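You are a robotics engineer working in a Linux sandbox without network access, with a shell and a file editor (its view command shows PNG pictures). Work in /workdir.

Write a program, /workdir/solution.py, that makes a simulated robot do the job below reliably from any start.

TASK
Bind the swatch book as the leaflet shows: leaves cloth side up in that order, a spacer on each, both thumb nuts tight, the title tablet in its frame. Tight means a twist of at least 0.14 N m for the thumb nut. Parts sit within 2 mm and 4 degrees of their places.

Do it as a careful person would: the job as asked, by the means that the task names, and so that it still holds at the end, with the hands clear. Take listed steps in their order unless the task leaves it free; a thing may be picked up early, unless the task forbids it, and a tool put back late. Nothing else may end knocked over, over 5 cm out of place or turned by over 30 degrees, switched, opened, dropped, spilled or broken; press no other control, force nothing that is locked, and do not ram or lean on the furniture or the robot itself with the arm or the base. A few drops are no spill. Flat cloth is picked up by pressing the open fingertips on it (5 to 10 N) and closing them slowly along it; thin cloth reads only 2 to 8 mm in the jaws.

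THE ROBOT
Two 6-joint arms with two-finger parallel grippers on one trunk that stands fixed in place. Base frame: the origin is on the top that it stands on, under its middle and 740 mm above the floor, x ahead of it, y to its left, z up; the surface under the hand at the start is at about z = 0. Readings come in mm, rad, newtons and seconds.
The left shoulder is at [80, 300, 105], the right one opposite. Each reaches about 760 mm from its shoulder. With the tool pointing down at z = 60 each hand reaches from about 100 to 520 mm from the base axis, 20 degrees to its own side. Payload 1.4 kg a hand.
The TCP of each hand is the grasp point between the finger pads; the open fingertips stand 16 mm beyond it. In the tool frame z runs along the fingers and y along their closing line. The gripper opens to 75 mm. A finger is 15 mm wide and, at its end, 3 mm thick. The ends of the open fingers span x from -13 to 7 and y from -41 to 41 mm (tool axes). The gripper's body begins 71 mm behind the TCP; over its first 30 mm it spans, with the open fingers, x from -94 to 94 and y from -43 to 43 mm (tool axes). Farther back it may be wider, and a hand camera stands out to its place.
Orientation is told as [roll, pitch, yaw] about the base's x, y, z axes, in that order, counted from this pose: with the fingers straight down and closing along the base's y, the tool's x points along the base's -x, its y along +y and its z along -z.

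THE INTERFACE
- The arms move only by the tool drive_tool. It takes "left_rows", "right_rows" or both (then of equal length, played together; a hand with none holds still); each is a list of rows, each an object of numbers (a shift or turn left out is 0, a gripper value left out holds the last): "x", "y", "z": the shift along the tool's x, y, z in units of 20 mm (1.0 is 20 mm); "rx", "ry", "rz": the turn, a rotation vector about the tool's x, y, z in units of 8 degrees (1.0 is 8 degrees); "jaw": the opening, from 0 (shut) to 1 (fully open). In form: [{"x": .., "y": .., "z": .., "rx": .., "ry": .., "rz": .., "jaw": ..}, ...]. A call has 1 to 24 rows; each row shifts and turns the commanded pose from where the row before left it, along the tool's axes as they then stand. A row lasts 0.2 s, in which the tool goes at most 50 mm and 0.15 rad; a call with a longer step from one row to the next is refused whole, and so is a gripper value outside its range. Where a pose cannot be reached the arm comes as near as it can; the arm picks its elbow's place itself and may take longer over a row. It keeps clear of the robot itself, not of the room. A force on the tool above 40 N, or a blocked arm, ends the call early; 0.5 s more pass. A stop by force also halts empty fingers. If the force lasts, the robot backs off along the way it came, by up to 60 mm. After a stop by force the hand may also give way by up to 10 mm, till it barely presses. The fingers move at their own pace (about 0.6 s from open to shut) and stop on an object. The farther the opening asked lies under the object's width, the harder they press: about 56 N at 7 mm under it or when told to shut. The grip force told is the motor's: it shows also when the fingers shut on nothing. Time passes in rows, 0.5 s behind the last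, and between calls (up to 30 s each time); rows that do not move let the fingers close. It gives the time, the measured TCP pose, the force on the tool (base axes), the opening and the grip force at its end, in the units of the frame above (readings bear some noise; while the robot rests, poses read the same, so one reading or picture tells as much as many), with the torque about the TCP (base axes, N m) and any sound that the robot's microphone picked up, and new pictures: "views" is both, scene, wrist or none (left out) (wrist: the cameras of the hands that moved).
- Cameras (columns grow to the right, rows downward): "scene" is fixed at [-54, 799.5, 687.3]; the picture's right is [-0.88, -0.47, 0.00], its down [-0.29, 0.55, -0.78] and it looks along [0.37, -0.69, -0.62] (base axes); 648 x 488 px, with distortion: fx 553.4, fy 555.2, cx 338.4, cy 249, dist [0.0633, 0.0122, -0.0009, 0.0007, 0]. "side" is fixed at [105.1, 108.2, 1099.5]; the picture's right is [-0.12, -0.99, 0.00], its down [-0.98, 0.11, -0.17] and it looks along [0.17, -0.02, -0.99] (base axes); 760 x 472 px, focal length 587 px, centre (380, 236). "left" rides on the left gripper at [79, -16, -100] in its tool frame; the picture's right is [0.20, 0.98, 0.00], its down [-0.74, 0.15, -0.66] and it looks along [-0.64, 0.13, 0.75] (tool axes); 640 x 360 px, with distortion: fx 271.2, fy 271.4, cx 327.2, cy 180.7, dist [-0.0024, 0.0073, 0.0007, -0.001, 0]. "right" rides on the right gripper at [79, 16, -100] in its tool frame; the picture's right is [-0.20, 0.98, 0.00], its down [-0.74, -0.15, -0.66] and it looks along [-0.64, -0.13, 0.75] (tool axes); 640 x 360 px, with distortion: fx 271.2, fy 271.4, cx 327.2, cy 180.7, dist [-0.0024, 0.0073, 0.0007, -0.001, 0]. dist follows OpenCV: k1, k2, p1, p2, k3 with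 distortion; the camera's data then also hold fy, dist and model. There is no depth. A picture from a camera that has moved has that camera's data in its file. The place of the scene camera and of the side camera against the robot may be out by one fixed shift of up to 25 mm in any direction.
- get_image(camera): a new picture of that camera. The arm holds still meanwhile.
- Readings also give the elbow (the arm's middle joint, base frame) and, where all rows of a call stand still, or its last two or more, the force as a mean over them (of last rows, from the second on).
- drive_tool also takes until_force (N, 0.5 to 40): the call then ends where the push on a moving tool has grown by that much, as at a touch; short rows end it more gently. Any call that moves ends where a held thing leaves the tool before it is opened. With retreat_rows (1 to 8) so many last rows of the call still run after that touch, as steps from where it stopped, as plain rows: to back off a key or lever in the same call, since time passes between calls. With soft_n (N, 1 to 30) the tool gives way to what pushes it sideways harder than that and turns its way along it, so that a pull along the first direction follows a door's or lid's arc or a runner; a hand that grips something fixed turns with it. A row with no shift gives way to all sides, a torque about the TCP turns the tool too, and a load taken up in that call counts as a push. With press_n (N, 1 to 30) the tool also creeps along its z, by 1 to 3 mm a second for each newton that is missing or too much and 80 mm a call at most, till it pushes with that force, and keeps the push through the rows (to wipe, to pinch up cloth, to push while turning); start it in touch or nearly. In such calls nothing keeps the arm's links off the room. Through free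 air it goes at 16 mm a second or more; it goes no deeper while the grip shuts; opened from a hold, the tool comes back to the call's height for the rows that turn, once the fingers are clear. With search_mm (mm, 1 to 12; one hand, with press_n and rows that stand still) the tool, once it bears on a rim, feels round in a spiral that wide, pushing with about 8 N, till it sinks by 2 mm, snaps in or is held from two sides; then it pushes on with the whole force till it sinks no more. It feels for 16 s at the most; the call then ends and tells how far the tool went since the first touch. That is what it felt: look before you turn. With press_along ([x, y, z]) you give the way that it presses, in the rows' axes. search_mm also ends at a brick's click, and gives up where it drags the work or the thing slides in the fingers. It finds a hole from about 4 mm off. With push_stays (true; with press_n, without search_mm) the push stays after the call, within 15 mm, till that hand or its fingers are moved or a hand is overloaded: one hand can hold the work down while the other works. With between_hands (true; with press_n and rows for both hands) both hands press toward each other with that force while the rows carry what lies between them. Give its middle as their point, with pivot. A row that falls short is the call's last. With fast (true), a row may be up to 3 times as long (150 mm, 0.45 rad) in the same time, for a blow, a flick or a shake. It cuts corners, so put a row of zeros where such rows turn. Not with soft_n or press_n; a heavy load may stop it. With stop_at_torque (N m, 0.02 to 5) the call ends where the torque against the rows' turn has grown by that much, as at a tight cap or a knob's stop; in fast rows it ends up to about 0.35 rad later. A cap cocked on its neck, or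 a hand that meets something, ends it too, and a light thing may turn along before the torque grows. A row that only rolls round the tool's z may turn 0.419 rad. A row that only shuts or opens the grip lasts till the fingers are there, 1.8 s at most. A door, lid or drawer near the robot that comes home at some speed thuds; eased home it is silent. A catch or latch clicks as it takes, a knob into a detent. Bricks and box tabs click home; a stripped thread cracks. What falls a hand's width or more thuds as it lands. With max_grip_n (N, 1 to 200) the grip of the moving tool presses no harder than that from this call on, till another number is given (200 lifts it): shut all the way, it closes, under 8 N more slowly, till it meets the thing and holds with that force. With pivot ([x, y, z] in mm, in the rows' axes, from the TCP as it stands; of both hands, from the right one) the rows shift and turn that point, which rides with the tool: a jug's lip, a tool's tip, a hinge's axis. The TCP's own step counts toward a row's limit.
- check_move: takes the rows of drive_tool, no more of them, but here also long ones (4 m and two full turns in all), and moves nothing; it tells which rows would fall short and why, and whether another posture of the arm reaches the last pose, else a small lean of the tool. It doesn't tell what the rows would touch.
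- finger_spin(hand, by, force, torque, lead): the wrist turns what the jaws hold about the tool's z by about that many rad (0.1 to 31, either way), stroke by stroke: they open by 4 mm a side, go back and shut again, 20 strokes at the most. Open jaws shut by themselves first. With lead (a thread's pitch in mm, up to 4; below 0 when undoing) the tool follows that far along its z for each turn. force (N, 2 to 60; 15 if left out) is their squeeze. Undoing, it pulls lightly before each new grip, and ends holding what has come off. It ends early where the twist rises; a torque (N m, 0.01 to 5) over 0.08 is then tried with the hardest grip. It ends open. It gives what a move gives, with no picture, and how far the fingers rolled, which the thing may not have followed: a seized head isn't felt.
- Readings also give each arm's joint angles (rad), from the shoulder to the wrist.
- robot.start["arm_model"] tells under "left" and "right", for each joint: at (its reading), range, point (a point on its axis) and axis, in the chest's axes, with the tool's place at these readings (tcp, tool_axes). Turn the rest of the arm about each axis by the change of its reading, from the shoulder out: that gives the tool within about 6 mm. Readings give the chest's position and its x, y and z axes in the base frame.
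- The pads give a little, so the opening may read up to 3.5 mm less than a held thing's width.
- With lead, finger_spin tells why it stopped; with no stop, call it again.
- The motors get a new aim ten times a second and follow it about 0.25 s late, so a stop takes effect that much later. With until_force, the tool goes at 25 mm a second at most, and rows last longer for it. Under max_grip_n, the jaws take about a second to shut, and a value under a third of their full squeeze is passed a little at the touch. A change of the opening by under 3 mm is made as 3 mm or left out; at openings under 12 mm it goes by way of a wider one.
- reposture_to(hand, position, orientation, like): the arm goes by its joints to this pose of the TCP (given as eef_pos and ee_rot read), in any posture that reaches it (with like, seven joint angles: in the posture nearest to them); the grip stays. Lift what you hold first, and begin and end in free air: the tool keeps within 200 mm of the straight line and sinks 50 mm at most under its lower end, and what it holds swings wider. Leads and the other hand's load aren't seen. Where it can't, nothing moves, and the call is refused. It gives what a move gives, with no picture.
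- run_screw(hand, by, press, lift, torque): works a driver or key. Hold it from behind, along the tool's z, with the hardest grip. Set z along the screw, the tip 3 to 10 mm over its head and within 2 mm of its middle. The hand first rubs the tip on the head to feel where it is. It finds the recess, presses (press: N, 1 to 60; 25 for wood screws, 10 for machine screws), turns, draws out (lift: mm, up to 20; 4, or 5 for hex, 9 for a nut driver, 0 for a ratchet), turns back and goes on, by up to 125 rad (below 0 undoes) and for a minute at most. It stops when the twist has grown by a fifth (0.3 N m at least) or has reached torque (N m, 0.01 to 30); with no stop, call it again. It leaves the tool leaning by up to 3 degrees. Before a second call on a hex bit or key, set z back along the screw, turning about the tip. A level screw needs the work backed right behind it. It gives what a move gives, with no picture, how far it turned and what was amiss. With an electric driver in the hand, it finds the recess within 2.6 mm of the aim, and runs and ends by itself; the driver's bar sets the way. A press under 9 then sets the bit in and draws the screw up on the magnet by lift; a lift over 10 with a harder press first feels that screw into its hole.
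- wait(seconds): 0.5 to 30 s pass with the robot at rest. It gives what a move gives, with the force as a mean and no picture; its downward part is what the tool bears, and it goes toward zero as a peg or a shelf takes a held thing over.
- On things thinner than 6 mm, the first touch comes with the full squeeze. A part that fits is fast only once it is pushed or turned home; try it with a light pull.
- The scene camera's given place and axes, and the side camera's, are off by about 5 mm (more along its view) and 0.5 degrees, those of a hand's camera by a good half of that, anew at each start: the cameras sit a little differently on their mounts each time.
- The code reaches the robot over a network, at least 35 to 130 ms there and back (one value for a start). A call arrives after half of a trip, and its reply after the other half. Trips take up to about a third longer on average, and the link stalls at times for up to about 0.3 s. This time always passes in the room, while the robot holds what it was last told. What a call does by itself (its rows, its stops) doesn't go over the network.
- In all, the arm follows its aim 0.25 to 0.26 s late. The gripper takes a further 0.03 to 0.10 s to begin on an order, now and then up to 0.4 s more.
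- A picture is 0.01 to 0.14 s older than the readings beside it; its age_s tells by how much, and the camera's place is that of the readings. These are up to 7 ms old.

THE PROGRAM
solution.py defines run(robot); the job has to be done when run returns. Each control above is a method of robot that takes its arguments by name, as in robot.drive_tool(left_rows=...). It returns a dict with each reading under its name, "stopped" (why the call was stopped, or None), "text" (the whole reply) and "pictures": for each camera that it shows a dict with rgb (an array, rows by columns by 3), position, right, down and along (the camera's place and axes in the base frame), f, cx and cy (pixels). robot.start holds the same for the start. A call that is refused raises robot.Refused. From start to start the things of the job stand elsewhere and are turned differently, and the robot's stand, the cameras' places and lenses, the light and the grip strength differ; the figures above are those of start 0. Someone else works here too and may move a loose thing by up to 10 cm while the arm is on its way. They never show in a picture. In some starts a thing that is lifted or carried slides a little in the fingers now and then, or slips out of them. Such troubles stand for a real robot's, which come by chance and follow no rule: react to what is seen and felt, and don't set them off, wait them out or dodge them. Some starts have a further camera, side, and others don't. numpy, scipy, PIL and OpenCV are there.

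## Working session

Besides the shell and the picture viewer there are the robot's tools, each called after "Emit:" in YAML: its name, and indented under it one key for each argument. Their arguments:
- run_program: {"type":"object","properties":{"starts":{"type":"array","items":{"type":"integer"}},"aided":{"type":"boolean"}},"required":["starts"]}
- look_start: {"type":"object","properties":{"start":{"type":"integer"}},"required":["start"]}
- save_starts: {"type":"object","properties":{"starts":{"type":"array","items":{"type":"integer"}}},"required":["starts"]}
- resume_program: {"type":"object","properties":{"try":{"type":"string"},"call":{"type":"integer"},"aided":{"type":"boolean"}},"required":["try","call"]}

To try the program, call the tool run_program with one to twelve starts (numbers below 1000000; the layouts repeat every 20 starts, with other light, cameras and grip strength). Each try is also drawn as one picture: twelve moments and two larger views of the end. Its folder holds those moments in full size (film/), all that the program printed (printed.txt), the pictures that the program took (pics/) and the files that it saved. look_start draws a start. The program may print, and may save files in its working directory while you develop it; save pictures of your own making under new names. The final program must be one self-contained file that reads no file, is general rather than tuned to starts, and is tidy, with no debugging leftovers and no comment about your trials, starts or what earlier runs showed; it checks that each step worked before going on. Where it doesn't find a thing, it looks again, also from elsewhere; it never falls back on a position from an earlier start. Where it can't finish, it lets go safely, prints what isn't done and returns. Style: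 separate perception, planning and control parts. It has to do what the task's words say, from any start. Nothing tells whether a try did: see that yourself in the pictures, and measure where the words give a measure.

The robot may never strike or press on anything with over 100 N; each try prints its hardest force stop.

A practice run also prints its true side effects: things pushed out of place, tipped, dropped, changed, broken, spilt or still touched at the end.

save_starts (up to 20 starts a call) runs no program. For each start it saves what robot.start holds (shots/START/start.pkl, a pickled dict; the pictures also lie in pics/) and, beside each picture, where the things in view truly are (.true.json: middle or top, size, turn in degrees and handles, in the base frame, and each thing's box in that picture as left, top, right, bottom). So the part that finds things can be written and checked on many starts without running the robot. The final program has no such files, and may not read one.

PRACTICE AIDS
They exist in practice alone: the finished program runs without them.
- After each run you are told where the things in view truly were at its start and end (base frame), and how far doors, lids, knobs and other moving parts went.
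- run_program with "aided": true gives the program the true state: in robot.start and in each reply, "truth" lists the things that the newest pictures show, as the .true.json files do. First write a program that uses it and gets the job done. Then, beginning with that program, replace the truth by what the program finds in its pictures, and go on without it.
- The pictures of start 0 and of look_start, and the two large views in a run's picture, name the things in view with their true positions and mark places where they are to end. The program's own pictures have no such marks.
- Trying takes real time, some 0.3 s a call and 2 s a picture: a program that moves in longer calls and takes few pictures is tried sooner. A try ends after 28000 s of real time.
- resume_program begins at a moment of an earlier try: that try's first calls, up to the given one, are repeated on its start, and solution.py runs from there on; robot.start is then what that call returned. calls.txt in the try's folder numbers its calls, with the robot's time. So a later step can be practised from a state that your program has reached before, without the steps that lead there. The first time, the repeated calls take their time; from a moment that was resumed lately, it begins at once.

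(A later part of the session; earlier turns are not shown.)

```bash
cd /workdir && ls -la . src dev && wc -l src/*.py && cat src/0_geometry.py src/1_shapes.py
```

```text
.:
total 104
drwxr-xr-x 10 agent agent  4096 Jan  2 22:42 .
drwxr-xr-x 22 root  root   4096 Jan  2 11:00 ..
-rw-r--r--  1 agent agent   309 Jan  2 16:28 build.py
drwxr-xr-x  2 agent agent  4096 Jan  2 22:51 dev
drwxr-xr-x  2 agent agent  4096 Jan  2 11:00 pics
drwxr-xr-x 39 agent agent  4096 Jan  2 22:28 runs
drwxr-xr-x 22 agent agent  4096 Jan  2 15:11 shots
-rw-r--r--  1 agent agent 56589 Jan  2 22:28 solution.py
drwxr-xr-x  2 agent agent  4096 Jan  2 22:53 src
drwxr-xr-x  2 agent agent  4096 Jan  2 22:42 src_ctx4
drwxr-xr-x  3 agent agent  4096 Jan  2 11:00 start0
-rw-r--r--  1 agent agent   763 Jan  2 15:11 tab.py
drwxr-xr-x  2 agent agent  4096 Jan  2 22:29 v

dev:
total 63028
drwxr-xr-x  2 agent agent     4096 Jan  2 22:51 .
drwxr-xr-x 10 agent agent     4096 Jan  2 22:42 ..
-rw-r--r--  1 agent agent 32111202 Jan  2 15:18 C0.pkl
-rw-r--r--  1 agent agent 32113957 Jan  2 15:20 C1.pkl
-rw-r--r--  1 agent agent     6766 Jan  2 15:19 ba.py
-rw-r--r--  1 agent agent     1672 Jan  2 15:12 base.py
-rw-r--r--  1 agent agent     2236 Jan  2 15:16 cal.py
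-rw-r--r--  1 agent agent       47 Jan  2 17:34 cfg.py
-rw-r--r--  1 agent agent     1366 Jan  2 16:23 f1.py
-rw-r--r--  1 agent agent     5488 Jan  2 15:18 fit0.py
-rw-r--r--  1 agent agent      824 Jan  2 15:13 grid.py
-rw-r--r--  1 agent agent     1137 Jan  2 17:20 h1.py
-rw-r--r--  1 agent agent      974 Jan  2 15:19 kin0.py
-rw-r--r--  1 agent agent     5024 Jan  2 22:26 logproxy.py
-rw-r--r--  1 agent agent     1201 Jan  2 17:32 n1.py
-rw-r--r--  1 agent agent      589 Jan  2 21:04 n2.py
-rw-r--r--  1 agent agent     4583 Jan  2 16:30 shapeba.py
-rw-r--r--  1 agent agent    89002 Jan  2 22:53 sol.py
-rw-r--r--  1 agent agent      844 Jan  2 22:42 stub.py
-rw-r--r--  1 agent agent      830 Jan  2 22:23 sv.py
-rw-r--r--  1 agent agent      365 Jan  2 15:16 t1.py
-rw-r--r--  1 agent agent      877 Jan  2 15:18 t2.py
-rw-r--r--  1 agent agent      778 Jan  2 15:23 t3.py
-rw-r--r--  1 agent agent      635 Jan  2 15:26 t4.py
-rw-r--r--  1 agent agent     1312 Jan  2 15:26 t5.py
-rw-r--r--  1 agent agent      614 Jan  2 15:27 t6.py
-rw-r--r--  1 agent agent      775 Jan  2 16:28 u1.py
-rw-r--r--  1 agent agent     3848 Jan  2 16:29 u2.py
-rw-r--r--  1 agent agent     4599 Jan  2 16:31 u3.py
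-rw-r--r--  1 agent agent     1299 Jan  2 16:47 u4.py
-rw-r--r--  1 agent agent     2829 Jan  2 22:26 util.py
-rw-r--r--  1 agent agent      628 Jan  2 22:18 v1.py
-rw-r--r--  1 agent agent      508 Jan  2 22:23 v2.py
-rw-r--r--  1 agent agent     1364 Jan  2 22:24 v3.py
-rw-r--r--  1 agent agent     1202 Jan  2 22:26 v4.py
-rw-r--r--  1 agent agent      286 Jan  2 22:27 w1.py
-rw-r--r--  1 agent agent      404 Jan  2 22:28 w2.py
-rw-r--r--  1 agent agent      632 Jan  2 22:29 w3.py
-rw-r--r--  1 agent agent     1685 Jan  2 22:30 w4.py
-rw-r--r--  1 agent agent     1102 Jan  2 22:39 w5.py
-rw-r--r--  1 agent agent      723 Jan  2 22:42 w6.py
-rw-r--r--  1 agent agent     1739 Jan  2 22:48 w7.py
-rw-r--r--  1 agent agent     1697 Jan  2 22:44 w8.py
-rw-r--r--  1 agent agent     1335 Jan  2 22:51 w9.py
-rw-r--r--  1 agent agent     3991 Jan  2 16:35 x1.py
-rw-r--r--  1 agent agent      718 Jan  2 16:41 x2.py
-rw-r--r--  1 agent agent     1336 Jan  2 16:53 x3.py
-rw-r--r--  1 agent agent     1145 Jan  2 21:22 x4.py
-rw-r--r--  1 agent agent     1179 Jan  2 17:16 x5.py
-rw-r--r--  1 agent agent     3487 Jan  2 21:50 x6.py
-rw-r--r--  1 agent agent      911 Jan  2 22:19 x7.py
-rw-r--r--  1 agent agent     1054 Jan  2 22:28 x8.py

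src:
total 112
drwxr-xr-x  2 agent agent  4096 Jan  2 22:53 .
drwxr-xr-x 10 agent agent  4096 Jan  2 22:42 ..
-rw-r--r--  1 agent agent  3133 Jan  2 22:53 0_geometry.py
-rw-r--r--  1 agent agent  8312 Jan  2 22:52 1_shapes.py
-rw-r--r--  1 agent agent 14623 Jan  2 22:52 2_edges.py
-rw-r--r--  1 agent agent  6035 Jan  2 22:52 3a_scene.py
-rw-r--r--  1 agent agent 15274 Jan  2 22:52 3b_finder.py
-rw-r--r--  1 agent agent  5568 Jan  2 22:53 4_kinematics.py
-rw-r--r--  1 agent agent 12150 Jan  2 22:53 5_planner.py
-rw-r--r--  1 agent agent  8034 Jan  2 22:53 6_arm.py
-rw-r--r--  1 agent agent  9593 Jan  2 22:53 7_handling.py
-rw-r--r--  1 agent agent  6280 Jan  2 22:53 8_job.py
  111 src/0_geometry.py
  193 src/1_shapes.py
  254 src/2_edges.py
  127 src/3a_scene.py
  250 src/3b_finder.py
  106 src/4_kinematics.py
  220 src/5_planner.py
  176 src/6_arm.py
  221 src/7_handling.py
  133 src/8_job.py
 1791 total
"""Binds the swatch book: leaves and spacers in the leaflet's order, front cover, thumb nuts, title tablet.

Perception fits edge models of the parts to the pictures of the hand cameras; every fit also tells where the
camera truly is, which calibrates the arms. Planning chooses grips, views and hand-over spots. Control moves
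the arms and checks each step. Lengths are in mm and angles in rad; poses are 4 x 4 matrices.
"""
import copy
import functools
import itertools

import cv2
import numpy as np
from scipy.ndimage import gaussian_filter1d
from scipy.spatial import ConvexHull
from scipy.spatial.transform import Rotation


class Trouble(Exception):
    """A step did not work."""


class Lost(Trouble):
    """A part is not where it was thought to be."""

    def __init__(self, part, why):
        super().__init__(f"the {part.name} {why}")
        part.lose()


# ======================================================================================================
# Geometry
# ======================================================================================================

DEG = np.pi / 180
UP = np.array([0.0, 0.0, 1.0])
FINGERS_DOWN = np.diag([-1.0, 1.0, -1.0])


def pose(rotation=np.eye(3), position=(0, 0, 0)):
    matrix = np.eye(4)
    matrix[:3, :3], matrix[:3, 3] = rotation, position
    return matrix


def turn(vector):
    return cv2.Rodrigues(np.array(vector, float))[0]


def turn_vector(rotation):
    return Rotation.from_matrix(rotation).as_rotvec()


def flat(x=0.0, y=0.0, z=0.0, yaw=0.0):
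    """The pose of something that lies level."""
    return pose(turn(UP * yaw), (x, y, z))


def tool_pose(position, yaw, lean=0.0):
    """Fingers down, the camera looking along yaw; lean swings the fingertips that way."""
    return pose(turn(UP * yaw) @ turn([0, -lean, 0]) @ FINGERS_DOWN, position)


def inverse(frame):
    return pose(frame[:3, :3].T, -frame[:3, :3].T @ frame[:3, 3])


def carry(frame, points):
    return np.asarray(points, float) @ frame[:3, :3].T + frame[:3, 3]


def shifted(frame, shift):
    return pose(frame[:3, :3], frame[:3, 3] + shift)


def nudged(frame, twist):
    """The frame shifted by twist[:3] and turned about its own origin by twist[3:], both in outer axes."""
    return pose(turn(twist[3:]) @ frame[:3, :3], frame[:3, 3] + twist[:3])


def twist_between(start, end):
    return np.r_[end[:3, 3] - start[:3, 3], turn_vector(end[:3, :3] @ start[:3, :3].T)]


def heading(frame):
    return np.arctan2(frame[1, 0], frame[0, 0])


def tool_yaw(tool):
    return np.arctan2(-tool[0, 1], tool[1, 1])


def tilt(frame):
    return np.arccos(np.clip(frame[2, 2], -1, 1))


def wrapped(angle):
    return (angle + np.pi) % (2 * np.pi) - np.pi


def length(vectors):
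    return np.linalg.norm(vectors, axis=-1)


def unit(vectors):
    return vectors / np.maximum(length(vectors), 1e-9)[..., None]


def spread(frame, shifts, degrees):
    """The covariance, in outer axes, of a twist with these deviations along the frame's own axes."""
    axes = np.kron(np.eye(2), frame[:3, :3])
    return axes @ np.diag(np.r_[shifts, np.multiply(degrees, DEG)] ** 2) @ axes.T


# ======================================================================================================
# Perception: what the things look like
# ======================================================================================================

# Typical RGB values of upward faces; only their ratios are used.
COLOURS = {
    "table": (113, 114, 107), "board": (120, 102, 73), "block": (88, 66, 42), "card": (205, 196, 161),
    "lining": (178, 159, 118), "spacer": (114, 108, 94), "cover": (38, 34, 26), "spine": (49, 47, 43),
    "brass": (98, 68, 14), "hole": (28, 23, 16), "finger": (24, 22, 20), "paper": (200, 194, 176),
    "red": (104, 43, 39), "yellow": (167, 129, 48), "green": (54, 78, 48), "blue": (75, 93, 131),
    "purple": (97, 66, 101),
}
CLOTHS = ("red", "yellow", "green", "blue", "purple")

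BOARD_TOP = 6.0
RISER_TOP = 14.0
BOARD_X, BOARD_Y = (-393.0, 507.0), (-124.9, 204.9)  # in the book's frame
POSTS = (-24.0, 24.0)  # along the book, whose origin lies midway between them
POST_TOP = 44.0  # over the back cover's underside
FRAME_MIDDLE = 100.7
FRAME_FLOOR, FRAME_RIM = 4.2, 7.2  # over the front cover's underside
NUT_HEAD = 9.3  # the height of its middle
FINGERTIP = 16.0  # beyond the TCP
FULL_OPENING = 75.0


def ring(x, y, z, radius, count=16):
    angles = np.arange(count) * 2 * np.pi / count
    return np.c_[x + radius * np.cos(angles), y + radius * np.sin(angles), np.full(count, z)]


def closed(points):
    return np.stack([points, np.roll(points, -1, axis=0)], axis=1)


class Solid:
    """A convex piece of one colour. It hides what is behind it and, if sharp, offers its edges."""

    def __init__(self, corners, colour, sharp=True):
        self.corners, self.colour, self.sharp = np.array(corners, float), colour, sharp
        self.planes = np.unique(ConvexHull(self.corners).equations.round(6), axis=0)
        on_plane = np.abs(self.corners @ self.planes[:, :3].T + self.planes[:, 3]) < 1e-3
        pairs = [pair for pair in itertools.combinations(range(len(self.corners)), 2)
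                 if (on_plane[pair[0]] & on_plane[pair[1]]).sum() == 2]
        self.segments = self.corners[np.array(pairs)]

    def edges(self, eye):
        return self.segments

    def skeleton(self):
        """Points along the edges, at most 8 mm apart."""
        points = [np.linspace(start, end, int(length(end - start) / 8) + 2) for start, end in self.segments]
        return np.unique(np.vstack(points).round(3), axis=0)


class Cylinder(Solid):
    def __init__(self, x, radius, heights, colour):
        self.middle, self.radius, self.heights = np.array([x, 0.0, 0.0]), radius, heights
        self.rims = [ring(x, 0, z, radius, max(24, int(5 * radius))) for z in heights]
        super().__init__(np.vstack([ring(x, 0, z, radius, 24) for z in heights]), colour)

    def edges(self, eye):
        towards = (eye - self.middle)[:2]
        aside = np.arccos(min(1.0, self.radius / length(towards)))
        angles = np.arctan2(towards[1], towards[0]) + np.array([aside, -aside])
        flanks = [[self.middle + (self.radius * np.cos(a), self.radius * np.sin(a), z) for z in self.heights]
                  for a in angles]
        return np.vstack([flanks] + [closed(rim) for rim in self.rims])

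    def skeleton(self):
        count = int((self.heights[1] - self.heights[0]) / 8) + 2
        return np.vstack([ring(self.middle[0], 0, z, self.radius, 12) for z in np.linspace(*self.heights, count)])


def box(xs, ys, zs, colour, sharp=True):
    """A half width may stand for ys."""
    ys = (-ys, ys) if np.isscalar(ys) else ys
    return Solid(list(itertools.product(xs, ys, zs)), colour, sharp)


def holes(top):
    return [Cylinder(x, 3.45, (top - 0.1, top + 0.02), "hole") for x in POSTS]


def board_shape():
    shape = [box(BOARD_X, BOARD_Y, (0, BOARD_TOP), "board")]
    shape += [box(xs, ys, (BOARD_TOP, 9.5), "block")
              for xs in ((-23, 17.2), (97.1, 137)) for ys in ((28.7, 40.6), (-40.6, -28.7))]
    return shape + [box(xs, 20, (BOARD_TOP, 9.5), "block") for xs in ((-50.6, -38.7), (156.8, 168.6))]


def back_cover_shape():
    return [box((-37.9, 155.9), 27.85, (0, 4.4), "cover"), box((-34.2, 152.3), 25.15, (4.4, 4.5), "lining"),
            *[Cylinder(x, 2.9, (4.4, POST_TOP - 1), "brass") for x in POSTS]]


def leaf_shape(cloth):
    return [box((-38, 152), 27, (0, 2.5), "card"), box((53.3, 150.6), 25.5, (2.5, 5.5), cloth), *holes(2.5)]


def spacer_shape():
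    return [box((-38, 38), 26.9, (0, 3), "spacer"), *holes(3)]


def front_cover_shape():
    bars = [((-34.6, 34.6), (11.6, 13.6)), ((-34.6, 34.6), (-13.6, -11.6)), ((-34.6, -32.6), 11.6),
            ((32.6, 34.6), 11.6)]
    return [box((-37.9, 38.5), 27.85, (0, 4.2), "spine"), box((38.5, 155.9), 27.85, (0, 4.2), "cover"),
            box((-35.6, 35.6), 14, (4.2, 5), "brass"), *holes(5),
            *[box(np.add(xs, FRAME_MIDDLE), ys, (FRAME_FLOOR, FRAME_RIM), "brass") for xs, ys in bars]]


def tablet_shape():
    return [box((-32, 32), 11, (0, 5), "card")]


def nut_shape():
    return [Cylinder(0, radius, heights, "brass") for radius, heights in ((6.4, (0, 5.6)), (11, (5.6, 12.4)), (9, (12.4, 14)))]


def leaflet_shape():
    """The origin lies at the middle of its foot; x points into the sheet, and z up along it."""
    return [box((0, 4), 210, (0, 297), "paper")]


# Sections of the finger on the tool's +y side with the jaws shut, from its tip up: z, then the x of its back
# and the y of its pad and of its outside. Its front, which faces the camera, lies at x = 6.9.
FINGER_SECTIONS = ((16.0, -5.2, -0.1, 2.7), (-10.4, -28.1, 0.7, 7.45), (-45.3, -59.4, 3.3, 21.85))


def hand_shape(opening):
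    shape = [box((-20, 12), 42, (-90, -63), "finger", sharp=False)]
    for side in (1, -1):
        sections = [(np.array([(6.9, pad, z), (6.9, outside, z), (back, pad, z), (back, pad + 2.8, z)])
                     + (0, opening / 2, 0)) * (1, side, 1) for z, back, pad, outside in FINGER_SECTIONS]
        shape += [Solid(np.vstack(sections[k:k + 2]), "finger") for k in (0, 1)]
        shape.append(box((-60, 7), side * (opening / 2 + np.array([3, 24])), (-72, -45.3), "finger", sharp=False))
    return shape


class Body:
    """A rigid thing. slack holds how far it may be from its pose: mm along, and degrees about, its own axes."""

    def __init__(self, name, shape, place, slack=None):
        self.name, self.shape, self.pose, self.slack = name, shape, place, slack
        self.held = False
        self.skeleton = np.vstack([solid.skeleton() for solid in shape])
        self.size = np.ptp(self.skeleton, axis=0).max()
        self.middle = (self.skeleton.min(axis=0) + self.skeleton.max(axis=0)) / 2

    @property
    def position(self):
        return self.pose[:3, 3]

    @property
    def centre(self):
        return carry(self.pose, self.middle)

    def points(self):
        return carry(self.pose, self.skeleton)

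    def distance(self, points):
        """A lower bound of each point's distance from the body; negative inside."""
        local = carry(inverse(self.pose), points)
        return np.min([(local @ solid.planes[:, :3].T + solid.planes[:, 3]).max(axis=-1) for solid in self.shape], axis=0)

    def at(self, place):
        """A copy at another place."""
        other = copy.copy(self)
        other.pose = place
        return other


class Part(Body):
    """A loose part. Its origin lies on its underside: between its holes, or else at its middle."""

    RESTING = ((1.0, 1.0, 0.15), (0.15, 0.15, 0.5))
    #        kind: how wide it is across the fingers, and how much it adds to the pile at the posts
    SIZES = {"leaf": (54, 2.5), "spacer": (54, 3.0), "front cover": (56, 5.0), "tablet": (22, 0), "nut": (22, 0)}

    def __init__(self, kind, cloth=None):
        shapes = {"leaf": lambda: leaf_shape(cloth), "spacer": spacer_shape, "front cover": front_cover_shape,
                  "tablet": tablet_shape, "nut": nut_shape}
        super().__init__(f"{cloth} leaf" if cloth else kind, shapes[kind](), np.eye(4), self.RESTING)
        self.kind = kind
        self.width, self.thickness = self.SIZES[kind]
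        self.found = self.fitted = False
        self.last_seen = None  # where it was before it went missing

    def lose(self):
        self.found, self.last_seen = False, self.centre
```

```bash
cd /workdir && cat src/2_edges.py src/3a_scene.py
```

```text
# ======================================================================================================
# Perception: fitting bodies and the camera to the edges in a picture
# ======================================================================================================

# Relative changes of R, G and B as brightness and two hues; shadows hardly change the hues.
OPPONENT = np.array([[1 / 3, 1 / 3, 1 / 3], [0.9, 0.0, -0.9], [-0.5, 1.0, -0.5]])
LIGHTINGS = ((0.4, 1.0), (0.9, 1.0), (0.7, 0.45))  # how bright upright faces, and a held body, may be
FARTHEST = 600.0  # edges beyond this distance are not used
GAMMA = 1.7  # edges blur evenly in RGB values raised to this power


class Picture:
    """A hand camera's picture. Its pose has x to the right, y down and z along the view."""

    def __init__(self, data, place):
        self.rgb = data["rgb"].astype(np.float32)
        self.focal = np.array([data["f"], data.get("fy", data["f"])])
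        self.centre = np.array([data["cx"], data["cy"]])
        self.distortion = np.array(data.get("dist", np.zeros(5)), float)
        self.pose = place
        self.covered = np.zeros(self.rgb.shape[:2], np.uint8)
        self.plan = None

    @property
    def eye(self):
        return self.pose[:3, 3]

    def project(self, points):
        """Pixels of points; those behind the camera or far aside land outside the picture."""
        local = (points - self.eye) @ self.pose[:3, :3]
        depth = np.maximum(local[..., 2], 1e-3)
        x, y = np.clip(local[..., 0] / depth, -2, 2), np.clip(local[..., 1] / depth, -2, 2)
        k1, k2, p1, p2, k3 = self.distortion
        r2 = x * x + y * y
        gain = 1 + r2 * (k1 + r2 * (k2 + r2 * k3))
        bent = [x * gain + 2 * p1 * x * y + p2 * (r2 + 2 * x * x), y * gain + p1 * (r2 + 2 * y * y) + 2 * p2 * x * y]
        return np.stack(bent, axis=-1) * self.focal + self.centre

    def cover(self, body, margin):
        """Marks the pixels that a body, the hand, takes up."""
        self.covered[:] = 0
        for solid in body.shape:
            outline = cv2.convexHull(self.project(carry(body.pose, solid.corners)).round().astype(np.int32))
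            cv2.fillConvexPoly(self.covered, outline, 1)
        self.covered = cv2.dilate(self.covered, np.ones((2 * margin + 1,) * 2, np.uint8))

    def shows(self, pixels, border=3):
        size = np.array(self.covered.shape[::-1])
        inside = np.all((pixels >= border) & (pixels <= size - 1 - border), axis=-1)
        nearest = np.clip(pixels, 0, size - 1).astype(int)
        return inside & (self.covered[nearest[..., 1], nearest[..., 0]] == 0)

    def shows_well(self, body, distance):
        return length(body.centre - self.eye) < distance and self.shows(self.project(body.points())).mean() > 0.6

    def colours(self, pixels):
        """Colours at a two-dimensional array of pixels."""
        pixels = pixels.astype(np.float32)
        return cv2.remap(self.rgb, pixels[..., 0], pixels[..., 1], cv2.INTER_LINEAR, borderMode=cv2.BORDER_REPLICATE)


def cast_rays(bodies, eye, targets):
    """What the rays through the targets meet: the share of the way to it, its colour, if it is upright and held."""
    rays = targets - eye
    way = np.full(len(rays), np.inf)
    colour = np.tile(np.array(COLOURS["table"], float), (len(rays), 1))
    upright, held = np.zeros((2, len(rays)), bool)
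    for body in bodies:
        local_eye, local_rays = carry(inverse(body.pose), eye), rays @ body.pose[:3, :3]
        for solid in body.shape:
            normals = solid.planes[:, :3]
            speed = local_rays @ normals.T
            crossing = -(normals @ local_eye + solid.planes[:, 3]) / np.where(speed == 0, 1e-12, speed)
            entries = np.where(speed < 0, crossing, -np.inf)
            entry, leave = entries.max(axis=1), np.where(speed >= 0, crossing, np.inf).min(axis=1)
            hit = (entry > 0) & (entry < leave) & (entry < way)
            way[hit], colour[hit], held[hit] = entry[hit], COLOURS[solid.colour], body.held
            upright[hit] = (normals @ body.pose[2, :3])[entries[hit].argmax(axis=1)] < 0.5
    return way, colour, upright, held


def edge_points(picture, body, spacing):
    """Points on a body's edges, about spacing pixels apart, and the edges' directions there."""
    eye = carry(inverse(body.pose), picture.eye)
    segments = carry(body.pose, np.vstack([solid.edges(eye) for solid in body.shape if solid.sharp]))
    spans = segments[:, 1] - segments[:, 0]
    sizes = length(spans)
    counts = np.where(sizes < 4, 1, sizes - 2).astype(int) * (sizes > 0.7)
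    index = np.repeat(np.arange(len(segments)), counts)
    along = np.arange(len(index)) - np.repeat(np.cumsum(counts) - counts / 2 - 0.5, counts)
    directions = unit(spans)[index]
    points = segments.mean(axis=1)[index] + along[:, None] * directions
    pixels = picture.project(points)
    steps = np.minimum(length(np.diff(pixels, axis=0, prepend=pixels[:1])), spacing)
    keep = np.diff(np.cumsum(steps) // spacing, prepend=-1) > 0
    keep &= picture.shows(pixels) & (length(points - picture.eye) < FARTHEST)
    return points[keep], directions[keep]


def visible_edges(picture, bodies, scene, spacing):
    """For points on the edges that should show: where they are, whose they are, their colour steps under each
    lighting, their pixels, the normals there, and how many pixels a shift moves them along these."""
    found = [edge_points(picture, body, spacing * min(1.0, body.size / 60)) for body in bodies]
    owner = np.concatenate([np.full(len(points), k) for k, (points, _) in enumerate(found)])
    points, directions = (np.vstack(column) for column in zip(*found))
    distance = length(points - picture.eye)
    aside = unit(np.cross(points - picture.eye, directions)) * (0.8 * distance / picture.focal[0])[:, None]
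    met = cast_rays(scene, picture.eye, np.vstack([points, points + aside, points - aside]))
    way, colour, upright, held = (value.reshape(3, len(points), *value.shape[1:]) for value in met)
    steps = []
    for side_light, hand_light in LIGHTINGS:
        _, ahead, behind = colour * (np.where(upright, side_light, 1.0) * np.where(held, hand_light, 1.0))[..., None]
        steps.append((ahead - behind) / ((ahead + behind) / 2 + 8) @ OPPONENT.T)
    steps = np.stack(steps, axis=1)
    mirrored = np.all(colour[1:] == COLOURS["brass"], axis=(0, 2))  # brass on brass shows only reflections
    keep = ((1 - way[0]) * distance < 0.15) & (length(steps).max(axis=1) > 0.12) & ~mirrored
    points = points[keep]
    pixels = picture.project(points)
    slopes = np.stack([picture.project(points + 0.01 * axis) - pixels for axis in np.eye(3)], axis=1) / 0.01
    normals = unit(np.einsum("nij,ni->nj", slopes, directions[keep]))[:, ::-1] * (-1, 1)
    normals *= np.sign(np.einsum("nij,ni,nj->n", slopes, aside[keep], normals))[:, None]
    return points, owner[keep], steps[keep], pixels, normals, np.einsum("nij,nj->ni", slopes, normals)


class Outline:
    """The edges of some bodies as they should show in some pictures."""

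    def __init__(self, pictures, bodies, scene, spacing=5):
        views = [visible_edges(picture, bodies, scene, spacing) for picture in pictures]
        self.views = [(picture, *view[3:5]) for picture, view in zip(pictures, views) if len(view[0])]
        self.points, self.owner, self.steps, self.pixels, _, self.gains = map(np.concatenate, zip(*views))
        self.sure = length(self.steps).min(axis=1) > 0.15

    def motion(self, origin):
        """How far each point moves across its edge, in pixels, for a twist about origin."""
        return np.hstack([self.gains, np.cross(self.points - origin, self.gains)])

    def evidence(self, reach, step):
        """Offsets across the edges, and how much of the expected colour step is seen at each."""
        offsets = np.arange(-reach - 3, reach + 3 + step / 2, step)
        profiles, shown = [], []
        for picture, pixels, normals in self.views:
            line = pixels[:, None] + offsets[:, None] * normals[:, None]
            tangents = normals[:, None, ::-1] * (1, -1)
            profiles.append(np.mean([picture.colours(line + k * tangents) for k in (-2, -1, 0, 1, 2)], axis=0))
            shown.append(picture.shows(line, border=1))
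        profile = (np.concatenate(profiles) + 8) ** GAMMA
        slope = gaussian_filter1d(profile, 0.7 / step, axis=1, order=1) / step / GAMMA
        seen = slope / gaussian_filter1d(profile, 3 / step, axis=1) @ OPPONENT.T / 0.36
        sizes = np.maximum(length(self.steps), 0.25)
        share = (np.einsum("nsc,nhc->nsh", seen, unit(self.steps)) / np.minimum(sizes, 0.8)[:, None]).max(axis=2)
        keep = np.abs(offsets) <= reach + 1e-6
        return offsets[keep], (share * np.concatenate(shown))[:, keep]

    def matches(self, reach):
        """The offset of the nearest good edge at each point, and whether there is one."""
        offsets, share = self.evidence(reach, 0.5)
        peaks = (share[:, 1:-1] >= share[:, :-2]) & (share[:, 1:-1] > share[:, 2:])
        merit = peaks * np.minimum(share[:, 1:-1], 1) * np.exp(-0.5 * (offsets[1:-1] / (0.6 * reach)) ** 2)
        best, rows = merit.argmax(axis=1) + 1, np.arange(len(share))
        before, peak, after = share[rows, best - 1], share[rows, best], share[rows, best + 1]
        offset = offsets[best] + 0.25 * (before - after) / np.minimum(before - 2 * peak + after, -1e-6)
        found = (peak > 0.25) & peaks[rows, best - 1]
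        return np.where(found, offset, 0.0), found


def search_twist(outline, motion, covariance, rng):
    """The twist that lays the outline on the most edges, by drawing ever closer samples from the prior."""
    width = np.percentile(np.sqrt(np.einsum("ni,ij,nj->n", motion, covariance, motion)), 75)
    reach = int(np.clip(3 * width + 2, 4, 45))
    _, share = outline.evidence(reach, 1.0)
    share = np.pad(np.clip(2 * share - 0.2, 0, 1), ((0, 0), (1, 1)))
    rows, information = np.arange(len(share)), np.linalg.inv(covariance)
    mean, scatter = np.zeros(6), covariance * 1.5
    for blur in np.geomspace(max(width / 3, 0.8), 0.6, int(5 + min(width, 7))):
        smooth = gaussian_filter1d(share, blur, axis=1, mode="constant") * np.sqrt(blur)
        twists = mean + rng.standard_normal((1500, 6)) @ np.linalg.cholesky(scatter + 1e-5 * covariance).T
        columns = np.clip((twists @ motion.T + reach + 1.5).astype(int), 0, share.shape[1] - 1)
        score = smooth[rows, columns].sum(axis=1) - 0.4 * np.einsum("ki,ij,kj->k", twists, information, twists)
        best = twists[np.argsort(-score)[:40]]
        mean, scatter = best.mean(axis=0), np.cov(best.T) * 1.6
    return mean


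class Fit:
    """Moves the bodies with slack, and the camera of the first picture, till the edges agree with the pictures."""

    def __init__(self, pictures, covariance, bodies, scene=None):
        self.pictures, self.picture, self.bodies, self.scene = pictures, pictures[0], bodies, scene or bodies
        self.rng = np.random.default_rng(0)
        self.camera_prior = self.picture.pose, covariance
        self.priors = {body: (self.own_pose(body), spread(body.pose, *body.slack)) for body in bodies if body.slack}
        self.covariance = covariance
        self.support, self.count = {}, {}

    def own_pose(self, body):
        """A held body's prior rides with the camera."""
        return inverse(self.picture.pose) @ body.pose if body.held else body.pose

    def prior_pose(self, body):
        return self.picture.pose @ self.priors[body][0] if body.held else self.priors[body][0]

    def move_camera(self, twist):
        before = self.picture.pose
        self.picture.pose = nudged(before, twist)
        for body in self.scene:
            if body.held:
                body.pose = self.picture.pose @ inverse(before) @ body.pose

    def search_camera(self, landmarks, scale=1.0):
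        outline = Outline(self.pictures, landmarks, self.scene, spacing=8)
        if len(outline.points) >= 15:
            motion = -outline.motion(self.picture.eye)
            self.move_camera(search_twist(outline, motion, self.camera_prior[1] * scale ** 2, self.rng))

    def search_body(self, body, scale=1.0):
        outline = Outline(self.pictures, [body], self.scene)
        if len(outline.points) >= 8:
            motion = outline.motion(body.position)
            body.pose = nudged(body.pose, search_twist(outline, motion, self.priors[body][1] * scale ** 2, self.rng))

    def refine(self, reaches=(3.0, 2.0, 2.0)):
        """Robust Gauss-Newton steps on all poses together. Notes the share of each body's edges that was seen."""
        free = list(self.priors)
        held = np.array([body.held for body in self.bodies])
        prior = np.zeros((6 + 6 * len(free),) * 2)
        for k, covariance in enumerate([self.camera_prior[1]] + [self.priors[body][1] for body in free]):
            prior[6 * k:6 * k + 6, 6 * k:6 * k + 6] = np.linalg.inv(covariance)
        self.support, self.count = dict.fromkeys(self.bodies, 0.0), dict.fromkeys(self.bodies, 0)
        for reach in reaches:
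            outline = Outline(self.pictures, self.bodies, self.scene)
            if len(outline.points) == 0:
                return
            offset, found = outline.matches(reach)
            owned = {body: outline.owner == k for k, body in enumerate(self.bodies)}
            motion = np.hstack([-outline.motion(self.picture.eye) * ~held[outline.owner, None]]
                               + [outline.motion(body.position) * owned[body][:, None] for body in free])
            pull = prior @ np.concatenate([twist_between(self.picture.pose, self.camera_prior[0])]
                                          + [twist_between(body.pose, self.prior_pose(body)) for body in free])
            step = np.zeros(len(prior))
            for scale in (1.5, 0.8, 0.5, 0.5):
                weight = found / (1 + ((offset - motion @ step) / scale) ** 2) / 0.8 ** 2
                information = motion.T @ (motion * weight[:, None]) + prior
                step = np.linalg.solve(information, motion.T @ (weight * offset) + pull)
            self.move_camera(step[:6])
            for k, body in enumerate(free, start=1):
                body.pose = nudged(body.pose, step[6 * k:6 * k + 6])
            agrees = found & (np.abs(offset - motion @ step) < 1.0)
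            for body, mine in owned.items():
                self.count[body] = np.sum(mine & outline.sure)
                self.support[body] = np.sum(mine & outline.sure & agrees) / max(self.count[body], 1)
            self.covariance = np.linalg.inv(information)[:6, :6]


# ======================================================================================================
# Perception: the scene
# ======================================================================================================

SEEN = 0.5  # the share of a body's edges that has to show
CLOSE, FAR = 270.0, 480.0  # distances from the camera

# Slacks
NEAR = ((3.0, 3.0, 0.05), (0.05, 0.05, 2.5))
GRIPPED = ((0.6, 0.4, 0.6), (0.6, 0.5, 0.5))
SLID = ((0.3, 0.3, 3.0), (0.5, 0.5, 0.01))
SLIPPED = ((4.0, 1.0, 3.0), (3.0, 7.0, 2.0))


@functools.lru_cache(maxsize=None)
def hand_model(opening):
    return Body("hand", hand_shape(opening), np.eye(4))


class Scene:
    """What is known of the things on the table. The binding board anchors it."""

    def __init__(self):
        self.board = self.back_cover = self.leaflet = None
        self.parts = [Part("leaf", cloth) for cloth in CLOTHS]
        self.parts += [Part(kind) for kind in ["front cover"] + ["spacer"] * len(CLOTHS) + ["tablet", "nut", "nut"]]
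        self.fixtures = [Body("trunk", [Cylinder(0, 60, (0, 300), "finger")], np.eye(4))]

    def anchor(self, book):
        self.board = Body("board", board_shape(), book)
        self.back_cover = Body("back cover", back_cover_shape(), shifted(book, UP * BOARD_TOP),
                               ((0.3, 0.3, 0.05), (0.05, 0.05, 0.15)))
        for part in self.parts:
            part.pose = book

    @property
    def bodies(self):
        return [self.board, self.back_cover] + [part for part in self.parts if part.found]

    def enter(self, part, place):
        """Notes where a part lies, and the riser under it if it lies on one."""
        if part.kind == "tablet" and place[:3, 0] @ part.pose[:3, 0] < 0:  # both its ends look alike
            place = place @ flat(yaw=np.pi)
        part.pose, part.found, part.last_seen = place, True, None
        if abs(place[2, 3] - RISER_TOP) < 1 and self.level_under(part, place) == BOARD_TOP:
            low, high = part.skeleton.min(axis=0), part.skeleton.max(axis=0)
            riser = box((low[0] + 4, high[0] - 4), min(high[1] - 7, 10), (BOARD_TOP - RISER_TOP, -0.5), "block")
            self.fixtures.append(Body("riser", [riser], place))

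    def over_board(self, points, inset=0.0):
        x, y, _ = np.moveaxis(carry(inverse(self.board.pose), points), -1, 0)
        return (np.minimum(x - BOARD_X[0], BOARD_X[1] - x) > inset) & (np.minimum(y - BOARD_Y[0], BOARD_Y[1] - y) > inset)

    def floor(self, point):
        return BOARD_TOP * self.over_board(point)

    def level_under(self, part, place):
        """The height of the highest other thing under a part's middle."""
        others = [body for body in self.bodies if body is not part and not body.held]
        foot = carry(place, part.middle) * (1, 1, 0)
        way = cast_rays(others, foot + UP * 1000, foot[None])[0][0]
        return round(max(0.0, 1000 * (1 - way)), 1)

    def glance(self, arm):
        """A picture with the camera's place as the arm knows it, and the covariance of that."""
        data = arm.snapshot()
        camera, covariance = arm.calibration.expect(arm.joints, arm.mount)
        picture = Picture(data, camera)
        picture.cover(hand_model(round(arm.opening)).at(camera @ inverse(arm.mount)), 3)
        return picture, covariance

    def look(self, arm):
        """Takes a picture, fixes the camera's place from it, measures what the arm holds and notes what has gone."""
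        picture, covariance = self.glance(arm)
        guessed = picture.pose
        if arm.load:
            arm.load.pose = guessed @ inverse(arm.mount) @ arm.grip
            self.measure_load(picture, arm.load)
            arm.grip = arm.mount @ inverse(guessed) @ arm.load.pose
        poses = {body: body.pose for body in self.bodies if not body.held}
        fit = Fit([picture], covariance, list(poses), self.bodies)
        fit.search_camera(list(poses))
        if np.trace(covariance[3:, 3:]) > DEG ** 2:
            fit.search_camera(list(poses), 0.3)
        fit.refine()
        for body, place in poses.items():
            body.pose = place
        if sum(fit.count[body] * (fit.support[body] - 0.45) for body in poses) > 0:
            arm.calibration.learn(arm.joints, arm.mount, picture.pose, fit.covariance)
            for part in self.parts:
                if part in poses and not part.fitted and fit.count[part] > 25 and fit.support[part] < 0.2 \
                        and picture.shows_well(part, 380):
                    part.lose()
        else:
            picture.pose = guessed
        if arm.load:
            arm.load.pose = picture.pose @ inverse(arm.mount) @ arm.grip
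        picture.fit = fit
        return picture

    def try_pose(self, pictures, body, place, slack):
        """Fits one body from a guess; gives the share of its edges that then show, and its pose."""
        trial = body.at(place)
        trial.slack = slack
        fit = Fit(pictures, np.eye(6) * 1e-10, [trial], [other for other in self.bodies if other is not body] + [trial])
        fit.search_body(trial)
        fit.refine()
        return fit.support[trial] * min(1.0, fit.count[trial] / 25), trial.pose

    def measure_load(self, picture, load):
        if load.kind == "nut":  # its distance from the camera hardly shows, so it is only watched for sliding
            load.support, place = self.try_pose([picture], load, load.pose, SLID)
            load.slide = length(place[:3, 3] - load.position)
            return
        firm, slipped = (self.try_pose([picture], load, load.pose, slack) for slack in (GRIPPED, SLIPPED))
        load.support, place = slipped if slipped[0] > firm[0] + 0.1 else firm
        if load.support > SEEN:
            load.pose = place

    def measure(self, pictures, body, slack=NEAR):
        """Updates a body's pose if it shows near it."""
        body.support, place = self.try_pose(pictures, body, body.pose, slack)
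        if body.support > SEEN:
            body.pose = place
        return body.support > SEEN
```

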